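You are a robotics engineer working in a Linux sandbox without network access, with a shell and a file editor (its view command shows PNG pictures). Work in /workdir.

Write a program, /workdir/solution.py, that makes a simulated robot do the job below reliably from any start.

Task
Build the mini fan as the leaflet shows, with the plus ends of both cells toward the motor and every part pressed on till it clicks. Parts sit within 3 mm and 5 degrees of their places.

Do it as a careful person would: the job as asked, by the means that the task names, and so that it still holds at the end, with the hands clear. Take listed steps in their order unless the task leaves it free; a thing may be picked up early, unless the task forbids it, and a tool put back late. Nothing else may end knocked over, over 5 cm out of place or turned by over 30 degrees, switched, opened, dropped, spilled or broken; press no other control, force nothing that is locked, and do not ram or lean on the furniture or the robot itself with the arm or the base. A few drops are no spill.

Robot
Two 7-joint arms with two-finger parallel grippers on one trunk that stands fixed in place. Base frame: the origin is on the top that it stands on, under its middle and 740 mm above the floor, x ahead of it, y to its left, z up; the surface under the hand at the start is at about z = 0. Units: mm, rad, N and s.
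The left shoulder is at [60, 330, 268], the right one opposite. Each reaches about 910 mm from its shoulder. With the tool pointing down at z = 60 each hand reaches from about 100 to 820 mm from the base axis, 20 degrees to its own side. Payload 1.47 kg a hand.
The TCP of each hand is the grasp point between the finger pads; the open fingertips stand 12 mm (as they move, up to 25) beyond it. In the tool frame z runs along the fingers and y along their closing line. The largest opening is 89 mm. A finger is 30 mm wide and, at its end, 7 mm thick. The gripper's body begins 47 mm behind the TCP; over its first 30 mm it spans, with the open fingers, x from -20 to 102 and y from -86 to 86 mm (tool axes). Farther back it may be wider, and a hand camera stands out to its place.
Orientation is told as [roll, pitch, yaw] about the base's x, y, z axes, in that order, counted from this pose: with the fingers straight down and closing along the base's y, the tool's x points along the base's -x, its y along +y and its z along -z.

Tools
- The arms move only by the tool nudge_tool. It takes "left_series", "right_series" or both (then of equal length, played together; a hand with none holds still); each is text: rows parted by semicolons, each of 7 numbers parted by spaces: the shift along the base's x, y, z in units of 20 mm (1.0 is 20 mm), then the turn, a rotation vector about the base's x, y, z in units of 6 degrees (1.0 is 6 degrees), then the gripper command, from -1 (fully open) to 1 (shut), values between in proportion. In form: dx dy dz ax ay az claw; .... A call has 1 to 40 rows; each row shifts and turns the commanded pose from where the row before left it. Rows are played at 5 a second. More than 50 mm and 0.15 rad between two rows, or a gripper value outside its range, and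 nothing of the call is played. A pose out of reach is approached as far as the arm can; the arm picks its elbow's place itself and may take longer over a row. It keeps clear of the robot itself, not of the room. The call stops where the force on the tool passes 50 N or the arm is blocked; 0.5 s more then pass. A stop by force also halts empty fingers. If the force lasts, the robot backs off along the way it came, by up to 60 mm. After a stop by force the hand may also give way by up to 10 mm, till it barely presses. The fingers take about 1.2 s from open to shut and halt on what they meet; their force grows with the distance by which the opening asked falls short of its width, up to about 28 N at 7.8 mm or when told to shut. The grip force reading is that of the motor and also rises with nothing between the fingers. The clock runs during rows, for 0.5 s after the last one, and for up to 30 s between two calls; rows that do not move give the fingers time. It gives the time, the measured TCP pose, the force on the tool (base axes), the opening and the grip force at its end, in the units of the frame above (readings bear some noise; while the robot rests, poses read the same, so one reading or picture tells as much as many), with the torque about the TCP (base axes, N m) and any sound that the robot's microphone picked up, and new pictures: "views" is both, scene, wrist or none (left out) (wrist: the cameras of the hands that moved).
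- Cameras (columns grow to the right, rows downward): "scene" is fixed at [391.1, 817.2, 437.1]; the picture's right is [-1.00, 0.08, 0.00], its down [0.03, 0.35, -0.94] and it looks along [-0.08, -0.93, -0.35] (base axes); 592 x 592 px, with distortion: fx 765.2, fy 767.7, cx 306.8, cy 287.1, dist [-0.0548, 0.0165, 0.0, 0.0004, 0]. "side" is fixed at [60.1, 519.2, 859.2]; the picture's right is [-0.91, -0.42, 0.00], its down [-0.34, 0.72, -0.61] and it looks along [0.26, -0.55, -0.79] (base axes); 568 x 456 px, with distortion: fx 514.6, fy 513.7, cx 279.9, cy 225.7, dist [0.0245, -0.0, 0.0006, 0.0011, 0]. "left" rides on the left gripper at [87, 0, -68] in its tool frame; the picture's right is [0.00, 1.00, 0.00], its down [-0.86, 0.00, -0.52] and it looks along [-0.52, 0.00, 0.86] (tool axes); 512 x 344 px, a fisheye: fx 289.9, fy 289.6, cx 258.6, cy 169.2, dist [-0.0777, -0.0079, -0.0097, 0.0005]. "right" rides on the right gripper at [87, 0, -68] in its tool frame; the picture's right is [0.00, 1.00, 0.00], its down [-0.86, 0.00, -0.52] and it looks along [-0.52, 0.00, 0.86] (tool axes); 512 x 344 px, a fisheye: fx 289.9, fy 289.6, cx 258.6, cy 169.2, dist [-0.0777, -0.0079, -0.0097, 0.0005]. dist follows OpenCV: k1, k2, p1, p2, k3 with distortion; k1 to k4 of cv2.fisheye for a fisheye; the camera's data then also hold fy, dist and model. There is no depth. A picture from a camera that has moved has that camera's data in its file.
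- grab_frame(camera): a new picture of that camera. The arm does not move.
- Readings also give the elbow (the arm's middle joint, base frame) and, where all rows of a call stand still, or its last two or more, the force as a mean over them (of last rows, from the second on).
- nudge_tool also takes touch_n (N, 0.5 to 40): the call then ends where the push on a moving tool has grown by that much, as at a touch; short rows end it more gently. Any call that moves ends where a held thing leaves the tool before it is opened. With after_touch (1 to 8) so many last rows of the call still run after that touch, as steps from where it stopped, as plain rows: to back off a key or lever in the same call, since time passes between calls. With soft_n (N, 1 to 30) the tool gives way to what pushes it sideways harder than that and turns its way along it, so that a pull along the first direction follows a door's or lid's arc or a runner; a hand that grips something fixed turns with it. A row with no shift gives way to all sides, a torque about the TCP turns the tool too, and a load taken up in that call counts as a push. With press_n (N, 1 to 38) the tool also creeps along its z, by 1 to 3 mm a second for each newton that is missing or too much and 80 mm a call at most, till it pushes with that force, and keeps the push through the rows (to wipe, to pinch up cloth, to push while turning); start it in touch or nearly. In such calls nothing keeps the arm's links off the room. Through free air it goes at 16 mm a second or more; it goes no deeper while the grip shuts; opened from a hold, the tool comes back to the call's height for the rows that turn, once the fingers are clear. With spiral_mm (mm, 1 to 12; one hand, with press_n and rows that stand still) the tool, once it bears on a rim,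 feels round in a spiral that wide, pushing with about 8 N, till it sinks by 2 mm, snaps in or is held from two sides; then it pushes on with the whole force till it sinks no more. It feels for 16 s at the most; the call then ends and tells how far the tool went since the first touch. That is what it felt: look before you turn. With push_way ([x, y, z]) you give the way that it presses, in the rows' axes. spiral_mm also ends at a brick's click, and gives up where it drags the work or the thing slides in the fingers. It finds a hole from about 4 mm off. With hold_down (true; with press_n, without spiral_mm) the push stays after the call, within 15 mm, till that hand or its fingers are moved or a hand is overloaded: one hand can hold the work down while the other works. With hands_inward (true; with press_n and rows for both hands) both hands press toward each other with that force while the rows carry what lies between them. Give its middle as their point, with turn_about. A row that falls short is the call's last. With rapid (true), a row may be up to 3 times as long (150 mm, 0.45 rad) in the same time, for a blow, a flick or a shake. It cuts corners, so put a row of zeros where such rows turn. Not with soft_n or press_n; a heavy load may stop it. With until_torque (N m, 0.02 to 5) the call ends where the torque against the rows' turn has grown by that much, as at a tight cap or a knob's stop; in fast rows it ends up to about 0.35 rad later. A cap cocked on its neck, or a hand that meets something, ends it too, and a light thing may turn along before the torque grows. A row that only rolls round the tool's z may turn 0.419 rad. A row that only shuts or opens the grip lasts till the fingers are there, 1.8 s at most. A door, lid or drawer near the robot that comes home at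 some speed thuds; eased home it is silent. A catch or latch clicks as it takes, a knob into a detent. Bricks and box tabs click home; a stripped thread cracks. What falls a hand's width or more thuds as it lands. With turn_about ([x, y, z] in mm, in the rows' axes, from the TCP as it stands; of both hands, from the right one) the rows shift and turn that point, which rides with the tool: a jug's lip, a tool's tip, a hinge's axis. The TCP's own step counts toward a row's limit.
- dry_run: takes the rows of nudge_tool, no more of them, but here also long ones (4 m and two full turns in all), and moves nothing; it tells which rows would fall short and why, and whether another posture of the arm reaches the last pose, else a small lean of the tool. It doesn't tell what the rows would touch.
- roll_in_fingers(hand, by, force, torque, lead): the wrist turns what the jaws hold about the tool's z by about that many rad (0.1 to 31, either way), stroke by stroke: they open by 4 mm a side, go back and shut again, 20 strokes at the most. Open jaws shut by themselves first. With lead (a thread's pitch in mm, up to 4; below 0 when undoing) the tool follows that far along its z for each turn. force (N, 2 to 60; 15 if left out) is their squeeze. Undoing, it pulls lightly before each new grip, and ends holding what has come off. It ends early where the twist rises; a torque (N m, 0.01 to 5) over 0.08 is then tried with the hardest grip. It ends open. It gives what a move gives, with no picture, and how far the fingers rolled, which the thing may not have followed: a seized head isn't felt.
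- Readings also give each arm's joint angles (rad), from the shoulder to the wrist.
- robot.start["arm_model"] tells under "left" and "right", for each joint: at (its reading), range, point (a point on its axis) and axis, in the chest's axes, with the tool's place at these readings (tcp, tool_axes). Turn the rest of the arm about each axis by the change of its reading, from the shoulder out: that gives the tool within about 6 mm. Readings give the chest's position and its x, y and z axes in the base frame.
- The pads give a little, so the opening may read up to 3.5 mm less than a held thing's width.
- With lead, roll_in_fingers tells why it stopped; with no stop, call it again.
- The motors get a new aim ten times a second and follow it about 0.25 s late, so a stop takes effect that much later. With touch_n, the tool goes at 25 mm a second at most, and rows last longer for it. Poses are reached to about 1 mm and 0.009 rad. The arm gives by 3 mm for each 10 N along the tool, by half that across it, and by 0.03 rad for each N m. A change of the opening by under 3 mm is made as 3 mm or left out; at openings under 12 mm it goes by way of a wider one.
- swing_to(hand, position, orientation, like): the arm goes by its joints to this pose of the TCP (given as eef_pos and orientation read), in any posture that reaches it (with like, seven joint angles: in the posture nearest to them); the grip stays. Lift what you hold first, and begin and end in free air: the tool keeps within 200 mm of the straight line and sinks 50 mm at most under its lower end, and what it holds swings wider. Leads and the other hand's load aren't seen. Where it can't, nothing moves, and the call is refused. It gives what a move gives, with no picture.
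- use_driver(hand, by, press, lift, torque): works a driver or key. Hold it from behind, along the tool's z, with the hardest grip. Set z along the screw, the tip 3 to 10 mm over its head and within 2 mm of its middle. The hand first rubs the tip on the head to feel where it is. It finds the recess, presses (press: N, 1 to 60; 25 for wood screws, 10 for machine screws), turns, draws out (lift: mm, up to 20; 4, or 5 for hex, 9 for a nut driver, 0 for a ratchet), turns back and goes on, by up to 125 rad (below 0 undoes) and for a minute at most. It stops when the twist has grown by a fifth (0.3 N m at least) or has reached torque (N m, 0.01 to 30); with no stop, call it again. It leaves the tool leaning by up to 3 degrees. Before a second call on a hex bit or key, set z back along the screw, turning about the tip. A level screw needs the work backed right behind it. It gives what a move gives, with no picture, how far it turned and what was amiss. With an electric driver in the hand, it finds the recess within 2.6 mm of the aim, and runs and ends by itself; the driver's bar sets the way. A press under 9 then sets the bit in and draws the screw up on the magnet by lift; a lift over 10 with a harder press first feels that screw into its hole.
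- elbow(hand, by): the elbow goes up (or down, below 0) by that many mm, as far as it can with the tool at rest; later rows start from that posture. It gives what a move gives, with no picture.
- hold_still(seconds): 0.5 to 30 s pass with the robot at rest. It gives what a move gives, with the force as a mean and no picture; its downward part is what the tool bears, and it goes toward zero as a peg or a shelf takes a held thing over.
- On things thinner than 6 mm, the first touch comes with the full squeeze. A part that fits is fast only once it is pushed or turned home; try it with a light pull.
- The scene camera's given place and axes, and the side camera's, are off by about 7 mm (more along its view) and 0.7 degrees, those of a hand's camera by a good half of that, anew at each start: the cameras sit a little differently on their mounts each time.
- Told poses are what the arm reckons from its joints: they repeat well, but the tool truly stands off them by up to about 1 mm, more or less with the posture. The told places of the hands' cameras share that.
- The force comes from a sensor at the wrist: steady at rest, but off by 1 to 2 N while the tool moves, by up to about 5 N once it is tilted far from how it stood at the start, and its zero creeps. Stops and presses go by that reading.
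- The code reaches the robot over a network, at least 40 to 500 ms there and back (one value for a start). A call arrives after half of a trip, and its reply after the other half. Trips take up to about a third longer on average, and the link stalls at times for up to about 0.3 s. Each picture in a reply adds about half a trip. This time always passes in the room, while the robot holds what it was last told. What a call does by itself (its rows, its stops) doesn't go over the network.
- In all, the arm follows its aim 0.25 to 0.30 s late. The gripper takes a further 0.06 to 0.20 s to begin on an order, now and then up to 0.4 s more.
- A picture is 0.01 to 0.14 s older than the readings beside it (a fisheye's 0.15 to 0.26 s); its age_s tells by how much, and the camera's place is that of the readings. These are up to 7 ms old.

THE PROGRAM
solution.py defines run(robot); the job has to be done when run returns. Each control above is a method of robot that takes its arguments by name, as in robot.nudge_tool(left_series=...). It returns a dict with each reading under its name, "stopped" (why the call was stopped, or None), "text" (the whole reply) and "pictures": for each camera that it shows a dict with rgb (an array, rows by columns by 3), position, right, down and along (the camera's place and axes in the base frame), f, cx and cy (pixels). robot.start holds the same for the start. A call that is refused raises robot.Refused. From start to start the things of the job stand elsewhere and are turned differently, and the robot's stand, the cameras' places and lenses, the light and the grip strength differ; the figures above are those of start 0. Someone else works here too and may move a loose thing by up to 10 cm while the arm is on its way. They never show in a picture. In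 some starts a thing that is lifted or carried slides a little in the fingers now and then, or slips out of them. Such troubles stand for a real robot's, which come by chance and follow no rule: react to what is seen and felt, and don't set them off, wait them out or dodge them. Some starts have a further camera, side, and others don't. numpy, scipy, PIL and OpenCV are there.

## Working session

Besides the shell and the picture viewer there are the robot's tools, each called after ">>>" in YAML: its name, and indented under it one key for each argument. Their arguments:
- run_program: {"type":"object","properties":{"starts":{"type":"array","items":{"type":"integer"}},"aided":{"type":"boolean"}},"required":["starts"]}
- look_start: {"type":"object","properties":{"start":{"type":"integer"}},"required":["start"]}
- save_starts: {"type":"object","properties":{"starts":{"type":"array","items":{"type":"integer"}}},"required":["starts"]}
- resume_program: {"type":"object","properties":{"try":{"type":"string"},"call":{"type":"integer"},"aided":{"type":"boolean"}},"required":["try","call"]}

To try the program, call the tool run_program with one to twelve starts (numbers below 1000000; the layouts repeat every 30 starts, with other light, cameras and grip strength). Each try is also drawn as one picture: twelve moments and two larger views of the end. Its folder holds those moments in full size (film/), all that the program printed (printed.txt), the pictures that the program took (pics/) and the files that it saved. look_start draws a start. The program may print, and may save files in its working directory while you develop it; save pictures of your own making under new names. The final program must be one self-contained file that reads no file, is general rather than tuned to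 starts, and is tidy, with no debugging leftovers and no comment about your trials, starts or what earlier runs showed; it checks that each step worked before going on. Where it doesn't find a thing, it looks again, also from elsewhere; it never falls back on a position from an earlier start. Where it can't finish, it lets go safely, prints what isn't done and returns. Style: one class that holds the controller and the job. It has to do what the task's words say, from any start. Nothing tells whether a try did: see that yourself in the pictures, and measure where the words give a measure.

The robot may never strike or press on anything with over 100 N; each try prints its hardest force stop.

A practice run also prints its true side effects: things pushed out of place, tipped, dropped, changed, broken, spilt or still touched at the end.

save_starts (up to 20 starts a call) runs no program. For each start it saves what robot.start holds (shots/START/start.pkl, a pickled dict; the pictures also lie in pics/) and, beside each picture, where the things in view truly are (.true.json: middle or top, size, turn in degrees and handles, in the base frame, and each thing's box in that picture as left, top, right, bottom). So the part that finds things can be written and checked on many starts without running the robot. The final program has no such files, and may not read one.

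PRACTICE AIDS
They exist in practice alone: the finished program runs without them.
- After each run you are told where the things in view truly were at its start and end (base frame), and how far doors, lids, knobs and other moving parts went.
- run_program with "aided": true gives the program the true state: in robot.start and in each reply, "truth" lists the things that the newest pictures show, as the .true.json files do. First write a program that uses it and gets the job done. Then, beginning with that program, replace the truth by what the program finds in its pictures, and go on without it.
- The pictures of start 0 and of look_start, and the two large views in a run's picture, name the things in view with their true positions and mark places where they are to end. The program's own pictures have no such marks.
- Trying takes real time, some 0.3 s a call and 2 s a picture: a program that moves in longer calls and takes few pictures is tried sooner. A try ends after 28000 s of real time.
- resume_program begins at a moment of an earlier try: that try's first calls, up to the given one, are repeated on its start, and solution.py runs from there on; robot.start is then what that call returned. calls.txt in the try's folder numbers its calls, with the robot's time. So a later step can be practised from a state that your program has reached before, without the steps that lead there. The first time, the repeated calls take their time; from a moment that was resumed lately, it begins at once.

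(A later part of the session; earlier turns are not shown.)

```bash
cd /workdir && sed -n 800,1200p solution.py
```

```text
        leaflet = np.maximum(MAP[..., 0] - xy[0] - 7, 0) * (xy[0] > self.far_edge() - 5)
        return self.bumps + 2 * cv2.dilate(bare, np.ones((3, 3))) + 0.1 * leaflet

    def grasps(self, part, pose):
        """Ways to take a part, the best first."""
        obstacles, nominal = self.obstacles(pose[:2, 3]), self.arm.side * math.pi / 2
        out = np.r_[pose[:2, 3] - self.arm.shoulder, 0]
        outward = np.cross(UP, out) / np.linalg.norm(out)
        least = max(185 - np.linalg.norm(out), 0) / 230  # near its own column the arm needs a lean
        options = []
        for (turn, width), aside, gap, extra in product(part.grips, part.asides, (20, 9, 5), (0, 0.08, 0.17)):
            opening, usual = min(width + gap, FULL_OPENING), width == part.width
            pinch = pose @ spin(math.radians(turn)) @ frame([aside, 0, part.tips + 3])
            axis = np.eye(3)[0 if part.free == 0 and usual else 1]  # a lean about this keeps the pads on the part
            gain = pinch[:3, :3] @ axis @ outward
            hand = pinch @ frame(turn=axis * math.copysign(least + extra, gain))
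            hand = hand @ frame((self.fingertip(width) - 3) * UP)
            low = placed(hand, self.finger_points(width + 4))[:, 2].min() - self.surface(pose[:2, 3])
            hand = frame(max(1 - low, 0) * UP) @ hand
            tips = placed(hand, self.finger_points(opening))
            cost = 10 * self.on_map(obstacles, tips).mean() + 4 / gap + 2 * max(1 - low, 0)
            cost += 0.6 * (aside != 0) + 0.02 * abs(aside) + 0.6 * (not usual)
            cost += 30 * extra + 20 * (least + extra) * (1 - abs(gain)) + 20 * abs(pinch[2, 1])
            cost += 0.5 * abs(wrap(heading(hand) - nominal)) + 20 * max(abs(self.wrist(hand)) - 2.7, 0)
            cost += 2 * abs(math.sin(math.radians(turn))) * (part.free is None)
            options.append(Record(cost=cost, hand=hand, opening=opening, width=width, tips=tips,
                                  plain=usual and aside == 0))
        return sorted(options, key=lambda option: option.cost)

    def holding(self):
        """Whether the part is still between the fingers."""
        if self.held and self.read("opening") < self.held.grasp.width - 5:
            self.held = None
        return self.held is not None

    def let_go(self, back=25):
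        self.held = None
        self.grip(min(self.read("opening") + 14, FULL_OPENING))
        self.move(self.pose @ frame(back * UP), step=12)

    def shun(self, grasp):
        """Marks the places of the fingertips of a grasp that failed."""
        self.bumps += 0.3 * np.any([np.abs(MAP - tip[:2]).max(2) < 3 for tip in grasp.tips], 0)

    def pick(self, part, pose):
        """Takes hold of a part and notes how it lies in the hand; False if that failed."""
        for grasp in self.grasps(part, pose)[:80]:
            above = grasp.hand @ frame(45 * UP)
            if self.in_reach(above, grasp.hand):
                break
        else:
            raise RuntimeError(f"the {part.name} is out of reach")
        self.arm.claw = 1 - 2 * grasp.opening / FULL_OPENING
        self.move(above)
        if not self.land(grasp.hand):
            self.shun(grasp)
            return False
        spread = LEVEL if tilt(pose) < 0.01 else HELD_BY_RIM
        seen, share = self.fit(part, [self.look()], pose, spread)
        if share < 0.35 or np.linalg.norm(seen[:3, 3] - pose[:3, 3]) > 3:
            self.shun(grasp)
            return False
        self.grip(0)
        view = self.look()
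        if abs(self.read("opening") - grasp.width) > 4:
            self.shun(grasp)
            self.let_go()
            return False
        if part.slack is HELD_BY_FLATS and grasp.width == part.width:
            across = view.hand[:3, 1] * np.sign(view.hand[:3, 1] @ seen[:3, 1])
            seen[:3, :3] = Rotation.from_rotvec(shortest_turn(seen[:3, 1], across)).as_matrix() @ seen[:3, :3]
            spread = np.minimum(spread, (3, 3, 3, 0.004, 0.15, 0.004))
        pose, inward = self.fit(part, [view], seen, spread)[0], np.linalg.inv(view.hand)
        look = self.fit(part, [view], pose, part.slack)[0]
        self.held = Record(part=part, grasp=grasp, pose=inward @ pose, look=inward @ look)
        return True

    def check_hold(self):
        """Looks at the held part and follows it where it has slid in the fingers."""
        held, view = self.held, self.look()
        before = view.hand @ held.look
        now, share = self.fit(held.part, [view], before, held.part.slack, (24, 16, 10, 7, 5, 3, 3))
        points = held.part.shapes[0][2]
        shift = self.project(view, placed(now, points)) - self.project(view, placed(before, points))
        if share > 0.4 and np.linalg.norm(shift, axis=1).max() > 2.2:
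            look = np.linalg.inv(view.hand) @ now
            held.pose, held.look = look @ np.linalg.inv(held.look) @ held.pose, look

    def spoke_twist(self, part):
        """How far the spokes or blades of the held part are turned from the stick's axes."""
        view, (count, radius, height) = self.look(), part.spokes
        pose = self.fit(part, [view], view.hand @ self.held.look, part.slack)[0]
        hub = frame(placed(pose, height * UP), heading(self.arm.stick) * UP)
        angle = np.linspace(0, math.tau, 160, endpoint=False)
        pixels = self.project(view, placed(hub, radius * np.c_[np.cos(angle), np.sin(angle), 0 * angle]))
        covered = self.sample(view.masks[part.shapes[0][1]], pixels[None])[0]
        return np.angle(covered @ np.exp(1j * count * angle)) / count

    def hand_for(self, place):
        """The hand's pose at which the held part is at a place; a round part turns as suits the hand."""
        part, pose = self.held.part, self.held.pose
        if part.free is not None:
            flip = pose[0, 0] < 0 if part.free == 0 else place[1, 0] * self.arm.side < 0
            plain = spin(math.pi * flip)
            turn = shortest_turn(plain[:3, part.free], pose[:3, part.free])
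            pose = frame(pose[:3, 3], turn) @ plain
        return place @ np.linalg.inv(pose)

    def carry(self, hand):
        """Lifts the held part over all that is on its way and takes it above a hand pose."""
        start, end, socket = self.pose[:2, 3], hand[:2, 3], self.seat(MOTOR)[:2, 3]
        gap = np.linalg.norm(np.linspace(start, end, 50) - socket, axis=1).min() - self.held.part.blob[1] / 2
        clear = 9 + (min(STICK.head, 34 + 3 * len(self.done)) if gap < 45 and self.done else STICK.height)
        body = placed(self.held.pose, np.vstack([points for _, _, points in self.held.part.shapes]))
        body = np.vstack([body, self.finger_points(self.held.grasp.width)])
        height = clear - min((body @ pose[2, :3]).min() for pose in (self.pose, hand))
        above = hand.copy()
        above[2, 3] = max(self.arm.floor + height, self.pose[2, 3])
        return self.rise(height, step=15) and self.holding() and self.move(above, step=25) and self.holding()

    def push(self, part, home, most, lowest=-2.5):
        """Feels its way straight down to a pose, giving way sideways, until the part clicks or will not go.

        Ends with the push taken off, at the latest at the lowest height over the pose, and tells that height.
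        """
        idle, aim = self.read("contact_force"), self.pose[:3, 3]
        outward = (aim[:2] - self.arm.shoulder) / np.linalg.norm(aim[:2] - self.arm.shoulder)
        touched, load, height = False, 0, math.inf
        for _ in range(45):
            force, off = self.read("contact_force") - idle, self.pose[:3, 3] - home[:3, 3]
            height = off[2]
            limit = most if height < part.guided else part.gentle
            if self.clicked() and height < 2 or force[2] > limit or height < lowest:
                break
            if self.held and not self.holding():
                break
            touching = np.linalg.norm(force) > 1.2
            touched |= touching
            sideways = 0.12 * force[:2] if touching else -0.5 * off[:2] * (not touched)
            bearing = force[2] if force[2] > 1 else 0
            sideways, load = sideways - 0.23 * (bearing - load) * outward, bearing  # the arm bends outward under load
            step = np.r_[sideways, -2 if not touched else -1 if force[2] < 5 else -1.5]
            aim = aim + step
            if not self.shift(step):
                aim = self.pose[:3, 3]
        self.shift(self.pose[:3, 3] - aim)
        return height

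    def set_down(self):
        """Stands the held part on a bare spot of the board and lets go."""
        part = self.held.part
        spot = self.free_spot(self.near_views, self.pose[:3, 3], part.blob[1] / 2 + 25)
        hand = self.hand_for(frame([*spot, self.arm.floor + part.rests[0]], heading(self.arm.stick) * UP))
        if self.carry(hand) and self.move(frame(6 * UP) @ hand, step=5, touch_n=5):
            self.move(frame(-3 * UP) @ hand, step=1, touch_n=3)
        self.let_go()

    def turn_over(self, part):
        """Holds a fallen part out to the other hand, which takes it the right way up and stands it down."""
        held, giver = self.held, self.arm
        taker = next(arm for arm in self.arms if arm is not giver)
        second = frame([held.part.second, 0, part.tips - 3 + self.fingertip(part.width)])
        relative = held.pose @ spin(-heading(held.pose)) @ held.part.upright @ second
        meeting = frame([390, 0, giver.floor + 190], [taker.side * -math.pi / 2, 0, 0])
        meeting = meeting @ spin(math.pi * (taker.side > 0))
        if not (self.rise(170) and self.holding()):
            return
        self.swing(meeting @ np.linalg.inv(relative))
        if self.holding():
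            hand = taker.stick @ np.linalg.inv(giver.stick) @ self.pose @ relative
            self.arm, self.held, taker.parked = taker, None, False
            self.grip(min(part.width + 30, FULL_OPENING))
            self.swing(hand @ frame(60 * UP))
            if self.land(hand):
                self.grip(0)
            if -4 < self.read("opening") - part.width < 7:
                self.arm, held = giver, Record(part=part, grasp=Record(width=part.width), pose=np.linalg.inv(second))
            self.let_go(60)
            self.park()
            self.arm, self.held = taker if self.arm is giver else giver, held
        self.swing(self.stand(meeting[:2, 3], 170, self.arm.side * math.pi / 2))
        if self.holding():
            self.set_down()

    def awkward(self, hand):
        """Whether the fingers would be in the way at the seat with the hand so."""
        return tilt(hand) > 0.2 or abs((np.linalg.inv(self.arm.stick) @ hand)[1, 0]) > 0.55

    def straighten(self, place):
        """Turns the held part to its place's heading where it has turned between the fingers."""
        for _ in range(3):
            self.check_hold()
            pose = self.pose @ self.held.pose
            twist = wrap(heading(place) - heading(pose))
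            if abs(twist) < 0.03:
                return
            self.move(frame(pose[:3, 3], twist * UP) @ frame(-pose[:3, 3]) @ self.pose)

    def insert(self, part):
        """Takes the held part to its seat and pushes it in; True if it was left there."""
        if not self.awkward(self.hand_for(self.seat(part))):
            for along, across in ((0, 0), (0, 0), (1.3, 0), (-1.3, 0), (0, 1.3), (0, -1.3), (2.6, 0), (-2.6, 0)):
                place = self.seat(part) @ frame([along, across, 0])
                if not self.carry(self.hand_for(place)):
                    break
                self.check_hold()
                if not self.holding() or self.awkward(self.hand_for(place)):
                    break
                if part.spokes:
                    place = place @ spin(-self.spoke_twist(part))
                home = self.hand_for(place)
                self.land(frame((part.entry + 2.5) * UP) @ home)
                if part is DISH:  # the motor leaves it room to turn, and the catch keeps it as it then is
                    self.push(part, home, part.gentle, lowest=part.guided)
                    if not self.holding():
                        break
                    self.straighten(place)
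                height = self.push(part, self.hand_for(place), 22)
                if not self.holding():
                    break
                if self.clicked() or height < part.guided:
                    self.let_go()
                    return True
        if self.holding():
            self.set_down()
        return False

    def press(self, part):
        """Presses a part that sits in its seat home with the fingertips."""
        home = self.seat(part) @ frame((part.top + self.fingertip(part.thumb)) * UP)
        home = frame(home[:3, 3], self.arm.side * math.pi / 2 * UP)
        self.grip(part.thumb)
        self.move(frame(35 * UP) @ home)
        self.land(frame((part.guided + 4) * UP) @ home)
        self.push(part, home, 28)
        self.move(frame(25 * UP) @ self.pose, step=12)

    def sits(self, part, pose):
        """Whether a part is in its seat: home if it has clicked, else ready to be pressed."""
        off = np.linalg.inv(self.seat(part)) @ pose
        above, slant, twist = (3, 0.09, 0.08) if self.clicked() else (part.guided + 1, 0.14, 0.05)
        axis = 0 if part.free == 0 else 2
        return (np.hypot(*off[:2, 3]) < 2.5 and -3 < off[2, 3] < above and off[axis, axis] > math.cos(slant)
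                and (part.free is not None or abs(off[1, 0]) < twist))

    def build_in(self, part):
        """Fits one part, starting over whenever it is lost or will not go in."""
        self.sounds, self.bumps[:] = [], 0
        at_seat, presses = False, 0
        for self.attempt in range(16):
            if at_seat:
                pose, share = self.fit(part, [self.inspect(part)], self.seat(part), SEATED)
                at_seat = share > 0.3 and self.sits(part, pose) and (self.clicked() or presses < 2)
            if not at_seat:
                lie, pose = self.find(part)
                at_seat = lie is part and self.sits(part, pose)
                if not at_seat and self.clicked() and np.linalg.norm((pose - self.seat(part))[:2, 3]) < 4:
                    self.askew.append(part)  # a pull on it would only lift the stick out of its cradle
                    at_seat = True
            if at_seat and self.clicked():
                self.done.append(part)
                return
            if at_seat and presses < 3:
                self.press(part)
                presses += 1
                continue
            at_seat, presses = False, 0
            if self.pick(lie, pose):
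                if not self.held.grasp.plain:
                    self.set_down()
                elif lie is part:
                    at_seat = self.insert(part)
                else:
                    self.turn_over(part)
            self.held = None
            self.rise(90)
        raise RuntimeError(f"the {part.name} did not click home")

    # ------------------------------------------------------------------ the job

    def run(self):
        try:
            for self.arm in self.arms:
                self.park()
            for arm in self.arms:
                self.use(arm)
                self.calibrate()
            for part in PARTS:
                self.build_in(part)
            print("The fan is built: all seven parts have clicked.")
        except (RuntimeError, self.robot.Refused) as trouble:
            print(f"Stopped: {trouble}. Not fitted:", ", ".join(part.name for part in PARTS[len(self.done):]))
        for part in self.askew:
            print(f"Not right: the {part.name} seems to have clicked on askew.")
        try:
            if self.holding():
                self.set_down()
            for self.arm in sorted(self.arms, key=lambda arm: arm is not self.arm):
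                self.park()
        except (RuntimeError, self.robot.Refused) as trouble:
            print(f"The hands could not be parked: {trouble}.")


def run(robot):
    FanBuilder(robot).run()
```

>>> run_program:
  starts: [136,137,138,139,140,141,142,143,144,145,146,147]

```text
start 136: the program ran to its end; ended at 527 s after 456 calls; force stops 0; side effects: none; picture: runs/043_start136/film.png
truly, at the start (base frame, mm): fan motor middle [280.0, -145.0, 42.0], turned -90.0 degrees; guard dish middle [285.0, -220.0, 31.0], turned -90.0 degrees; fan propeller middle [370.0, -140.0, 41.0], turned -90.0 degrees; guard cage middle [385.0, -220.0, 36.0], turned -90.0 degrees; blue cell middle [265.0, 230.0, 32.0], turned -90.0 degrees; blue cell middle [315.0, 230.0, 32.0], turned -90.0 degrees; battery cover middle [420.0, 230.0, 35.0], turned -90.0 degrees; fan stick middle [357.0, 45.0, 38.0], turned -90.0 degrees; mini fan leaflet middle [620.0, 63.0, 133.0], turned -91.0 degrees; mini fan board middle [350.0, 25.0, 21.0], turned -90.0 degrees
truly, at the end (base frame, mm): fan motor middle [353.0, -36.0, 45.0], turned -89.0 degrees; guard dish middle [353.0, -36.0, 47.0], turned -89.0 degrees; fan propeller middle [353.0, -36.0, 61.0], turned -90.0 degrees; guard cage middle [353.0, -36.0, 60.0], turned -90.0 degrees; blue cell middle [360.0, 52.0, 44.0], turned -90.0 degrees; blue cell middle [360.0, 108.0, 44.0], turned -90.0 degrees; battery cover middle [360.0, 80.0, 45.0], turned -90.0 degrees
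The fan is built: all seven parts have clicked.

start 137: the program ran to its end; ended at 527 s after 466 calls; force stops 0; side effects: none; picture: runs/043_start137/film.png
truly, at the start (base frame, mm): fan motor middle [280.0, -145.0, 42.0], turned -90.0 degrees; guard dish middle [285.0, -220.0, 31.0], turned -90.0 degrees; fan propeller middle [370.0, -140.0, 41.0], turned -90.0 degrees; guard cage middle [385.0, -220.0, 36.0], turned -90.0 degrees; blue cell middle [265.0, 230.0, 32.0], turned -90.0 degrees; blue cell middle [315.0, 230.0, 32.0], turned -90.0 degrees; battery cover middle [420.0, 230.0, 35.0], turned -90.0 degrees; fan stick middle [357.0, 45.0, 38.0], turned -90.0 degrees; mini fan board middle [350.0, 25.0, 21.0], turned -90.0 degrees; mini fan leaflet middle [631.0, 62.0, 133.0], turned -91.0 degrees
truly, at the end (base frame, mm): fan motor middle [353.0, -36.0, 45.0], turned -90.0 degrees; guard dish middle [353.0, -36.0, 47.0], turned -90.0 degrees; fan propeller middle [353.0, -36.0, 61.0], turned -90.0 degrees; guard cage middle [353.0, -36.0, 60.0], turned -90.0 degrees; blue cell middle [361.0, 108.0, 44.0], turned -90.0 degrees; blue cell middle [361.0, 52.0, 45.0], turned -90.0 degrees; battery cover middle [361.0, 80.0, 45.0], turned -90.0 degrees
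The fan is built: all seven parts have clicked.

start 138: the program ran to its end; ended at 500 s after 496 calls; force stops 0; side effects: none; picture: runs/043_start138/film.png
truly, at the start (base frame, mm): fan motor middle [280.0, -145.0, 42.0], turned -90.0 degrees; guard dish middle [285.0, -220.0, 31.0], turned -90.0 degrees; fan propeller middle [370.0, -140.0, 41.0], turned -90.0 degrees; guard cage middle [385.0, -220.0, 36.0], turned -90.0 degrees; blue cell middle [265.0, 230.0, 32.0], turned -90.0 degrees; blue cell middle [315.0, 230.0, 32.0], turned -90.0 degrees; battery cover middle [420.0, 230.0, 35.0], turned -90.0 degrees; fan stick middle [357.0, 45.0, 38.0], turned -90.0 degrees; mini fan board middle [350.0, 25.0, 21.0], turned -90.0 degrees; mini fan leaflet middle [617.0, 49.0, 133.0], turned -91.0 degrees
truly, at the end (base frame, mm): fan motor middle [352.0, -36.0, 45.0], turned -90.0 degrees; guard dish middle [352.0, -36.0, 47.0], turned -90.0 degrees; fan propeller middle [352.0, -36.0, 61.0], turned -90.0 degrees; guard cage middle [352.0, -36.0, 60.0], turned -90.0 degrees; blue cell middle [360.0, 52.0, 45.0], turned -90.0 degrees; blue cell middle [45.0, 46.0, 7.0], turned -82.0 degrees; battery cover middle [420.0, 230.0, 35.0], turned -90.0 degrees
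Stopped: the second cell is out of reach. Not fitted: second cell, cover

start 139: the program ran to its end; ended at 487 s after 448 calls; force stops 0; side effects: none; picture: runs/043_start139/film.png
truly, at the start (base frame, mm): fan motor middle [280.0, -145.0, 42.0], turned -90.0 degrees; guard dish middle [285.0, -220.0, 31.0], turned -90.0 degrees; fan propeller middle [370.0, -140.0, 41.0], turned -90.0 degrees; guard cage middle [385.0, -220.0, 36.0], turned -90.0 degrees; blue cell middle [265.0, 230.0, 32.0], turned -90.0 degrees; blue cell middle [315.0, 230.0, 32.0], turned -90.0 degrees; battery cover middle [420.0, 230.0, 35.0], turned -90.0 degrees; fan stick middle [357.0, 45.0, 38.0], turned -90.0 degrees; mini fan board middle [350.0, 25.0, 21.0], turned -90.0 degrees; mini fan leaflet middle [615.0, -14.0, 133.0], turned -90.0 degrees
truly, at the end (base frame, mm): fan motor middle [352.0, -36.0, 45.0], turned -90.0 degrees; guard dish middle [352.0, -36.0, 47.0], turned -90.0 degrees; fan propeller middle [352.0, -36.0, 61.0], turned -90.0 degrees; guard cage middle [352.0, -36.0, 60.0], turned -113.0 degrees; blue cell middle [360.0, 108.0, 45.0], turned -90.0 degrees; blue cell middle [360.0, 52.0, 44.0], turned -90.0 degrees; battery cover middle [360.0, 80.0, 45.0], turned -90.0 degrees
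The fan is built: all seven parts have clicked.

start 140: the program ran to its end; ended at 598 s after 423 calls; force stops 0; side effects: none; picture: runs/043_start140/film.png
truly, at the start (base frame, mm): fan motor middle [280.0, -145.0, 42.0], turned -90.0 degrees; guard dish middle [285.0, -220.0, 31.0], turned -90.0 degrees; fan propeller middle [370.0, -140.0, 41.0], turned -90.0 degrees; guard cage middle [385.0, -220.0, 36.0], turned -90.0 degrees; blue cell middle [265.0, 230.0, 32.0], turned -90.0 degrees; blue cell middle [315.0, 230.0, 32.0], turned -90.0 degrees; battery cover middle [420.0, 230.0, 35.0], turned -90.0 degrees; fan stick middle [357.0, 45.0, 38.0], turned -90.0 degrees; mini fan board middle [350.0, 25.0, 21.0], turned -90.0 degrees; mini fan leaflet middle [619.0, 31.0, 133.0], turned -89.0 degrees
truly, at the end (base frame, mm): fan motor middle [353.0, -37.0, 45.0], turned -90.0 degrees; guard dish middle [353.0, -37.0, 47.0], turned -90.0 degrees; fan propeller middle [353.0, -37.0, 61.0], turned -90.0 degrees; guard cage middle [353.0, -37.0, 60.0], turned -90.0 degrees; blue cell middle [360.0, 51.0, 44.0], turned -90.0 degrees; blue cell middle [361.0, 107.0, 44.0], turned -90.0 degrees; battery cover middle [360.0, 79.0, 45.0], turned -90.0 degrees
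The fan is built: all seven parts have clicked.

start 141: the program ran to its end; ended at 527 s after 439 calls; force stops 0; side effects: none; picture: runs/043_start141/film.png
truly, at the start (base frame, mm): fan motor middle [280.0, -45.0, 42.0], turned -90.0 degrees; guard dish middle [285.0, -120.0, 31.0], turned -90.0 degrees; fan propeller middle [370.0, -40.0, 41.0], turned -90.0 degrees; guard cage middle [385.0, -120.0, 36.0], turned -90.0 degrees; blue cell middle [265.0, 330.0, 32.0], turned -90.0 degrees; blue cell middle [315.0, 330.0, 32.0], turned -90.0 degrees; battery cover middle [420.0, 330.0, 35.0], turned -90.0 degrees; mini fan leaflet middle [620.0, 167.0, 133.0], turned -93.0 degrees; fan stick middle [357.0, 145.0, 38.0], turned -90.0 degrees; mini fan board middle [350.0, 125.0, 21.0], turned -90.0 degrees
truly, at the end (base frame, mm): fan motor middle [353.0, 64.0, 45.0], turned -90.0 degrees; guard dish middle [353.0, 64.0, 47.0], turned -90.0 degrees; fan propeller middle [353.0, 64.0, 61.0], turned -90.0 degrees; guard cage middle [353.0, 64.0, 60.0], turned -90.0 degrees; blue cell middle [361.0, 208.0, 45.0], turned -91.0 degrees; blue cell middle [360.0, 152.0, 45.0], turned -90.0 degrees; battery cover middle [361.0, 180.0, 45.0], turned -90.0 degrees
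The fan is built: all seven parts have clicked.

start 142: the program ran to its end; ended at 487 s after 425 calls; force stops 0; side effects: none; picture: runs/043_start142/film.png
truly, at the start (base frame, mm): fan motor middle [280.0, -145.0, 42.0], turned -90.0 degrees; guard dish middle [285.0, -220.0, 31.0], turned -90.0 degrees; fan propeller middle [370.0, -140.0, 41.0], turned -90.0 degrees; guard cage middle [385.0, -220.0, 36.0], turned -90.0 degrees; blue cell middle [265.0, 230.0, 32.0], turned -90.0 degrees; blue cell middle [315.0, 230.0, 32.0], turned -90.0 degrees; battery cover middle [420.0, 230.0, 35.0], turned -90.0 degrees; mini fan leaflet middle [623.0, 43.0, 133.0], turned -93.0 degrees; fan stick middle [357.0, 45.0, 38.0], turned -90.0 degrees; mini fan board middle [350.0, 25.0, 21.0], turned -90.0 degrees
truly, at the end (base frame, mm): fan motor middle [353.0, -36.0, 45.0], turned -90.0 degrees; guard dish middle [353.0, -36.0, 47.0], turned -90.0 degrees; fan propeller middle [353.0, -36.0, 61.0], turned -90.0 degrees; guard cage middle [353.0, -36.0, 60.0], turned -91.0 degrees; blue cell middle [361.0, 52.0, 44.0], turned -91.0 degrees; blue cell middle [361.0, 108.0, 44.0], turned -90.0 degrees; battery cover middle [360.0, 80.0, 45.0], turned -90.0 degrees
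The fan is built: all seven parts have clicked.

start 143: the program ran to its end; ended at 675 s after 598 calls; force stops 0; side effects: none; picture: runs/043_start143/film.png
truly, at the start (base frame, mm): fan motor middle [280.0, -145.0, 42.0], turned -90.0 degrees; guard dish middle [285.0, -220.0, 31.0], turned -90.0 degrees; fan propeller middle [370.0, -140.0, 41.0], turned -90.0 degrees; guard cage middle [385.0, -220.0, 36.0], turned -90.0 degrees; blue cell middle [265.0, 230.0, 32.0], turned -90.0 degrees; blue cell middle [315.0, 230.0, 32.0], turned -90.0 degrees; battery cover middle [420.0, 230.0, 35.0], turned -90.0 degrees; fan stick middle [357.0, 45.0, 38.0], turned -90.0 degrees; mini fan board middle [350.0, 25.0, 21.0], turned -90.0 degrees; mini fan leaflet middle [627.0, 57.0, 133.0], turned -92.0 degrees
truly, at the end (base frame, mm): fan motor middle [352.0, -36.0, 45.0], turned -91.0 degrees; guard dish middle [352.0, -36.0, 47.0], turned -91.0 degrees; fan propeller middle [352.0, -36.0, 61.0], turned -91.0 degrees; guard cage middle [352.0, -36.0, 60.0], turned -87.0 degrees; blue cell middle [360.0, 52.0, 44.0], turned -91.0 degrees; blue cell middle [360.0, 108.0, 45.0], turned -91.0 degrees; battery cover middle [360.0, 80.0, 45.0], turned -91.0 degrees
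The fan is built: all seven parts have clicked.

start 144: the program ran to its end; ended at 589 s after 479 calls; force stops 0; side effects: none; picture: runs/043_start144/film.png
truly, at the start (base frame, mm): fan motor middle [280.0, -45.0, 42.0], turned -90.0 degrees; guard dish middle [285.0, -120.0, 31.0], turned -90.0 degrees; fan propeller middle [370.0, -40.0, 41.0], turned -90.0 degrees; guard cage middle [385.0, -120.0, 36.0], turned -90.0 degrees; blue cell middle [265.0, 330.0, 32.0], turned -90.0 degrees; blue cell middle [315.0, 330.0, 32.0], turned -90.0 degrees; battery cover middle [420.0, 330.0, 35.0], turned -90.0 degrees; mini fan leaflet middle [620.0, 146.0, 133.0], turned -87.0 degrees; fan stick middle [357.0, 145.0, 38.0], turned -90.0 degrees; mini fan board middle [350.0, 125.0, 21.0], turned -90.0 degrees
truly, at the end (base frame, mm): fan motor middle [353.0, 63.0, 45.0], turned -89.0 degrees; guard dish middle [353.0, 63.0, 47.0], turned -89.0 degrees; fan propeller middle [353.0, 63.0, 61.0], turned -90.0 degrees; guard cage middle [353.0, 63.0, 60.0], turned -90.0 degrees; blue cell middle [360.0, 207.0, 45.0], turned -89.0 degrees; blue cell middle [360.0, 151.0, 44.0], turned -90.0 degrees; battery cover middle [360.0, 179.0, 45.0], turned -90.0 degrees
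The fan is built: all seven parts have clicked.

start 145: the program ran to its end; ended at 486 s after 452 calls; force stops 0; side effects: none; picture: runs/043_start145/film.png
truly, at the start (base frame, mm): fan motor middle [280.0, -245.0, 42.0], turned -90.0 degrees; guard dish middle [285.0, -320.0, 31.0], turned -90.0 degrees; fan propeller middle [370.0, -240.0, 41.0], turned -90.0 degrees; guard cage middle [385.0, -320.0, 36.0], turned -90.0 degrees; blue cell middle [265.0, 130.0, 32.0], turned -90.0 degrees; blue cell middle [315.0, 130.0, 32.0], turned -90.0 degrees; battery cover middle [420.0, 130.0, 35.0], turned -90.0 degrees; mini fan leaflet middle [617.0, -112.0, 133.0], turned -88.0 degrees; fan stick middle [358.0, -55.0, 38.0], turned -90.0 degrees; mini fan board middle [350.0, -75.0, 21.0], turned -90.0 degrees
truly, at the end (base frame, mm): fan motor middle [352.0, -136.0, 45.0], turned -90.0 degrees; guard dish middle [352.0, -136.0, 47.0], turned -89.0 degrees; fan propeller middle [352.0, -136.0, 61.0], turned -89.0 degrees; guard cage middle [352.0, -136.0, 60.0], turned -90.0 degrees; blue cell middle [360.0, -48.0, 45.0], turned -90.0 degrees; blue cell middle [360.0, 8.0, 45.0], turned -90.0 degrees; battery cover middle [360.0, -20.0, 45.0], turned -90.0 degrees
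The fan is built: all seven parts have clicked.

start 146: the program ran to its end; ended at 512 s after 433 calls; force stops 0; side effects: none; picture: runs/043_start146/film.png
truly, at the start (base frame, mm): fan motor middle [230.0, -145.0, 42.0], turned -90.0 degrees; guard dish middle [235.0, -220.0, 31.0], turned -90.0 degrees; fan propeller middle [320.0, -140.0, 41.0], turned -90.0 degrees; guard cage middle [335.0, -220.0, 36.0], turned -90.0 degrees; blue cell middle [215.0, 230.0, 32.0], turned -90.0 degrees; blue cell middle [265.0, 230.0, 32.0], turned -90.0 degrees; battery cover middle [370.0, 230.0, 35.0], turned -90.0 degrees; fan stick middle [307.0, 45.0, 38.0], turned -90.0 degrees; mini fan leaflet middle [581.0, 39.0, 133.0], turned -92.0 degrees; mini fan board middle [300.0, 25.0, 21.0], turned -90.0 degrees
truly, at the end (base frame, mm): fan motor middle [303.0, -36.0, 45.0], turned -89.0 degrees; guard dish middle [303.0, -36.0, 47.0], turned -90.0 degrees; fan propeller middle [303.0, -36.0, 61.0], turned -91.0 degrees; guard cage middle [303.0, -36.0, 60.0], turned -90.0 degrees; blue cell middle [310.0, 108.0, 45.0], turned -91.0 degrees; blue cell middle [310.0, 52.0, 44.0], turned -91.0 degrees; battery cover middle [310.0, 80.0, 45.0], turned -90.0 degrees
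The fan is built: all seven parts have clicked.

start 147: the program ran to its end; ended at 485 s after 440 calls; force stops 0; side effects: none; picture: runs/043_start147/film.png
truly, at the start (base frame, mm): fan motor middle [280.0, -145.0, 42.0], turned -90.0 degrees; guard dish middle [285.0, -220.0, 31.0], turned -90.0 degrees; fan propeller middle [370.0, -140.0, 41.0], turned -90.0 degrees; guard cage middle [385.0, -220.0, 36.0], turned -90.0 degrees; blue cell middle [265.0, 230.0, 32.0], turned -90.0 degrees; blue cell middle [315.0, 230.0, 32.0], turned -90.0 degrees; battery cover middle [420.0, 230.0, 35.0], turned -90.0 degrees; fan stick middle [357.0, 45.0, 38.0], turned -90.0 degrees; mini fan board middle [350.0, 25.0, 21.0], turned -90.0 degrees; mini fan leaflet middle [631.0, 6.0, 133.0], turned -89.0 degrees
truly, at the end (base frame, mm): fan motor middle [353.0, -36.0, 45.0], turned -90.0 degrees; guard dish middle [353.0, -36.0, 47.0], turned -90.0 degrees; fan propeller middle [353.0, -36.0, 61.0], turned -90.0 degrees; guard cage middle [353.0, -36.0, 60.0], turned -90.0 degrees; blue cell middle [361.0, 108.0, 45.0], turned -90.0 degrees; blue cell middle [360.0, 52.0, 44.0], turned -90.0 degrees; battery cover middle [360.0, 80.0, 45.0], turned -90.0 degrees
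The fan is built: all seven parts have clicked.
```

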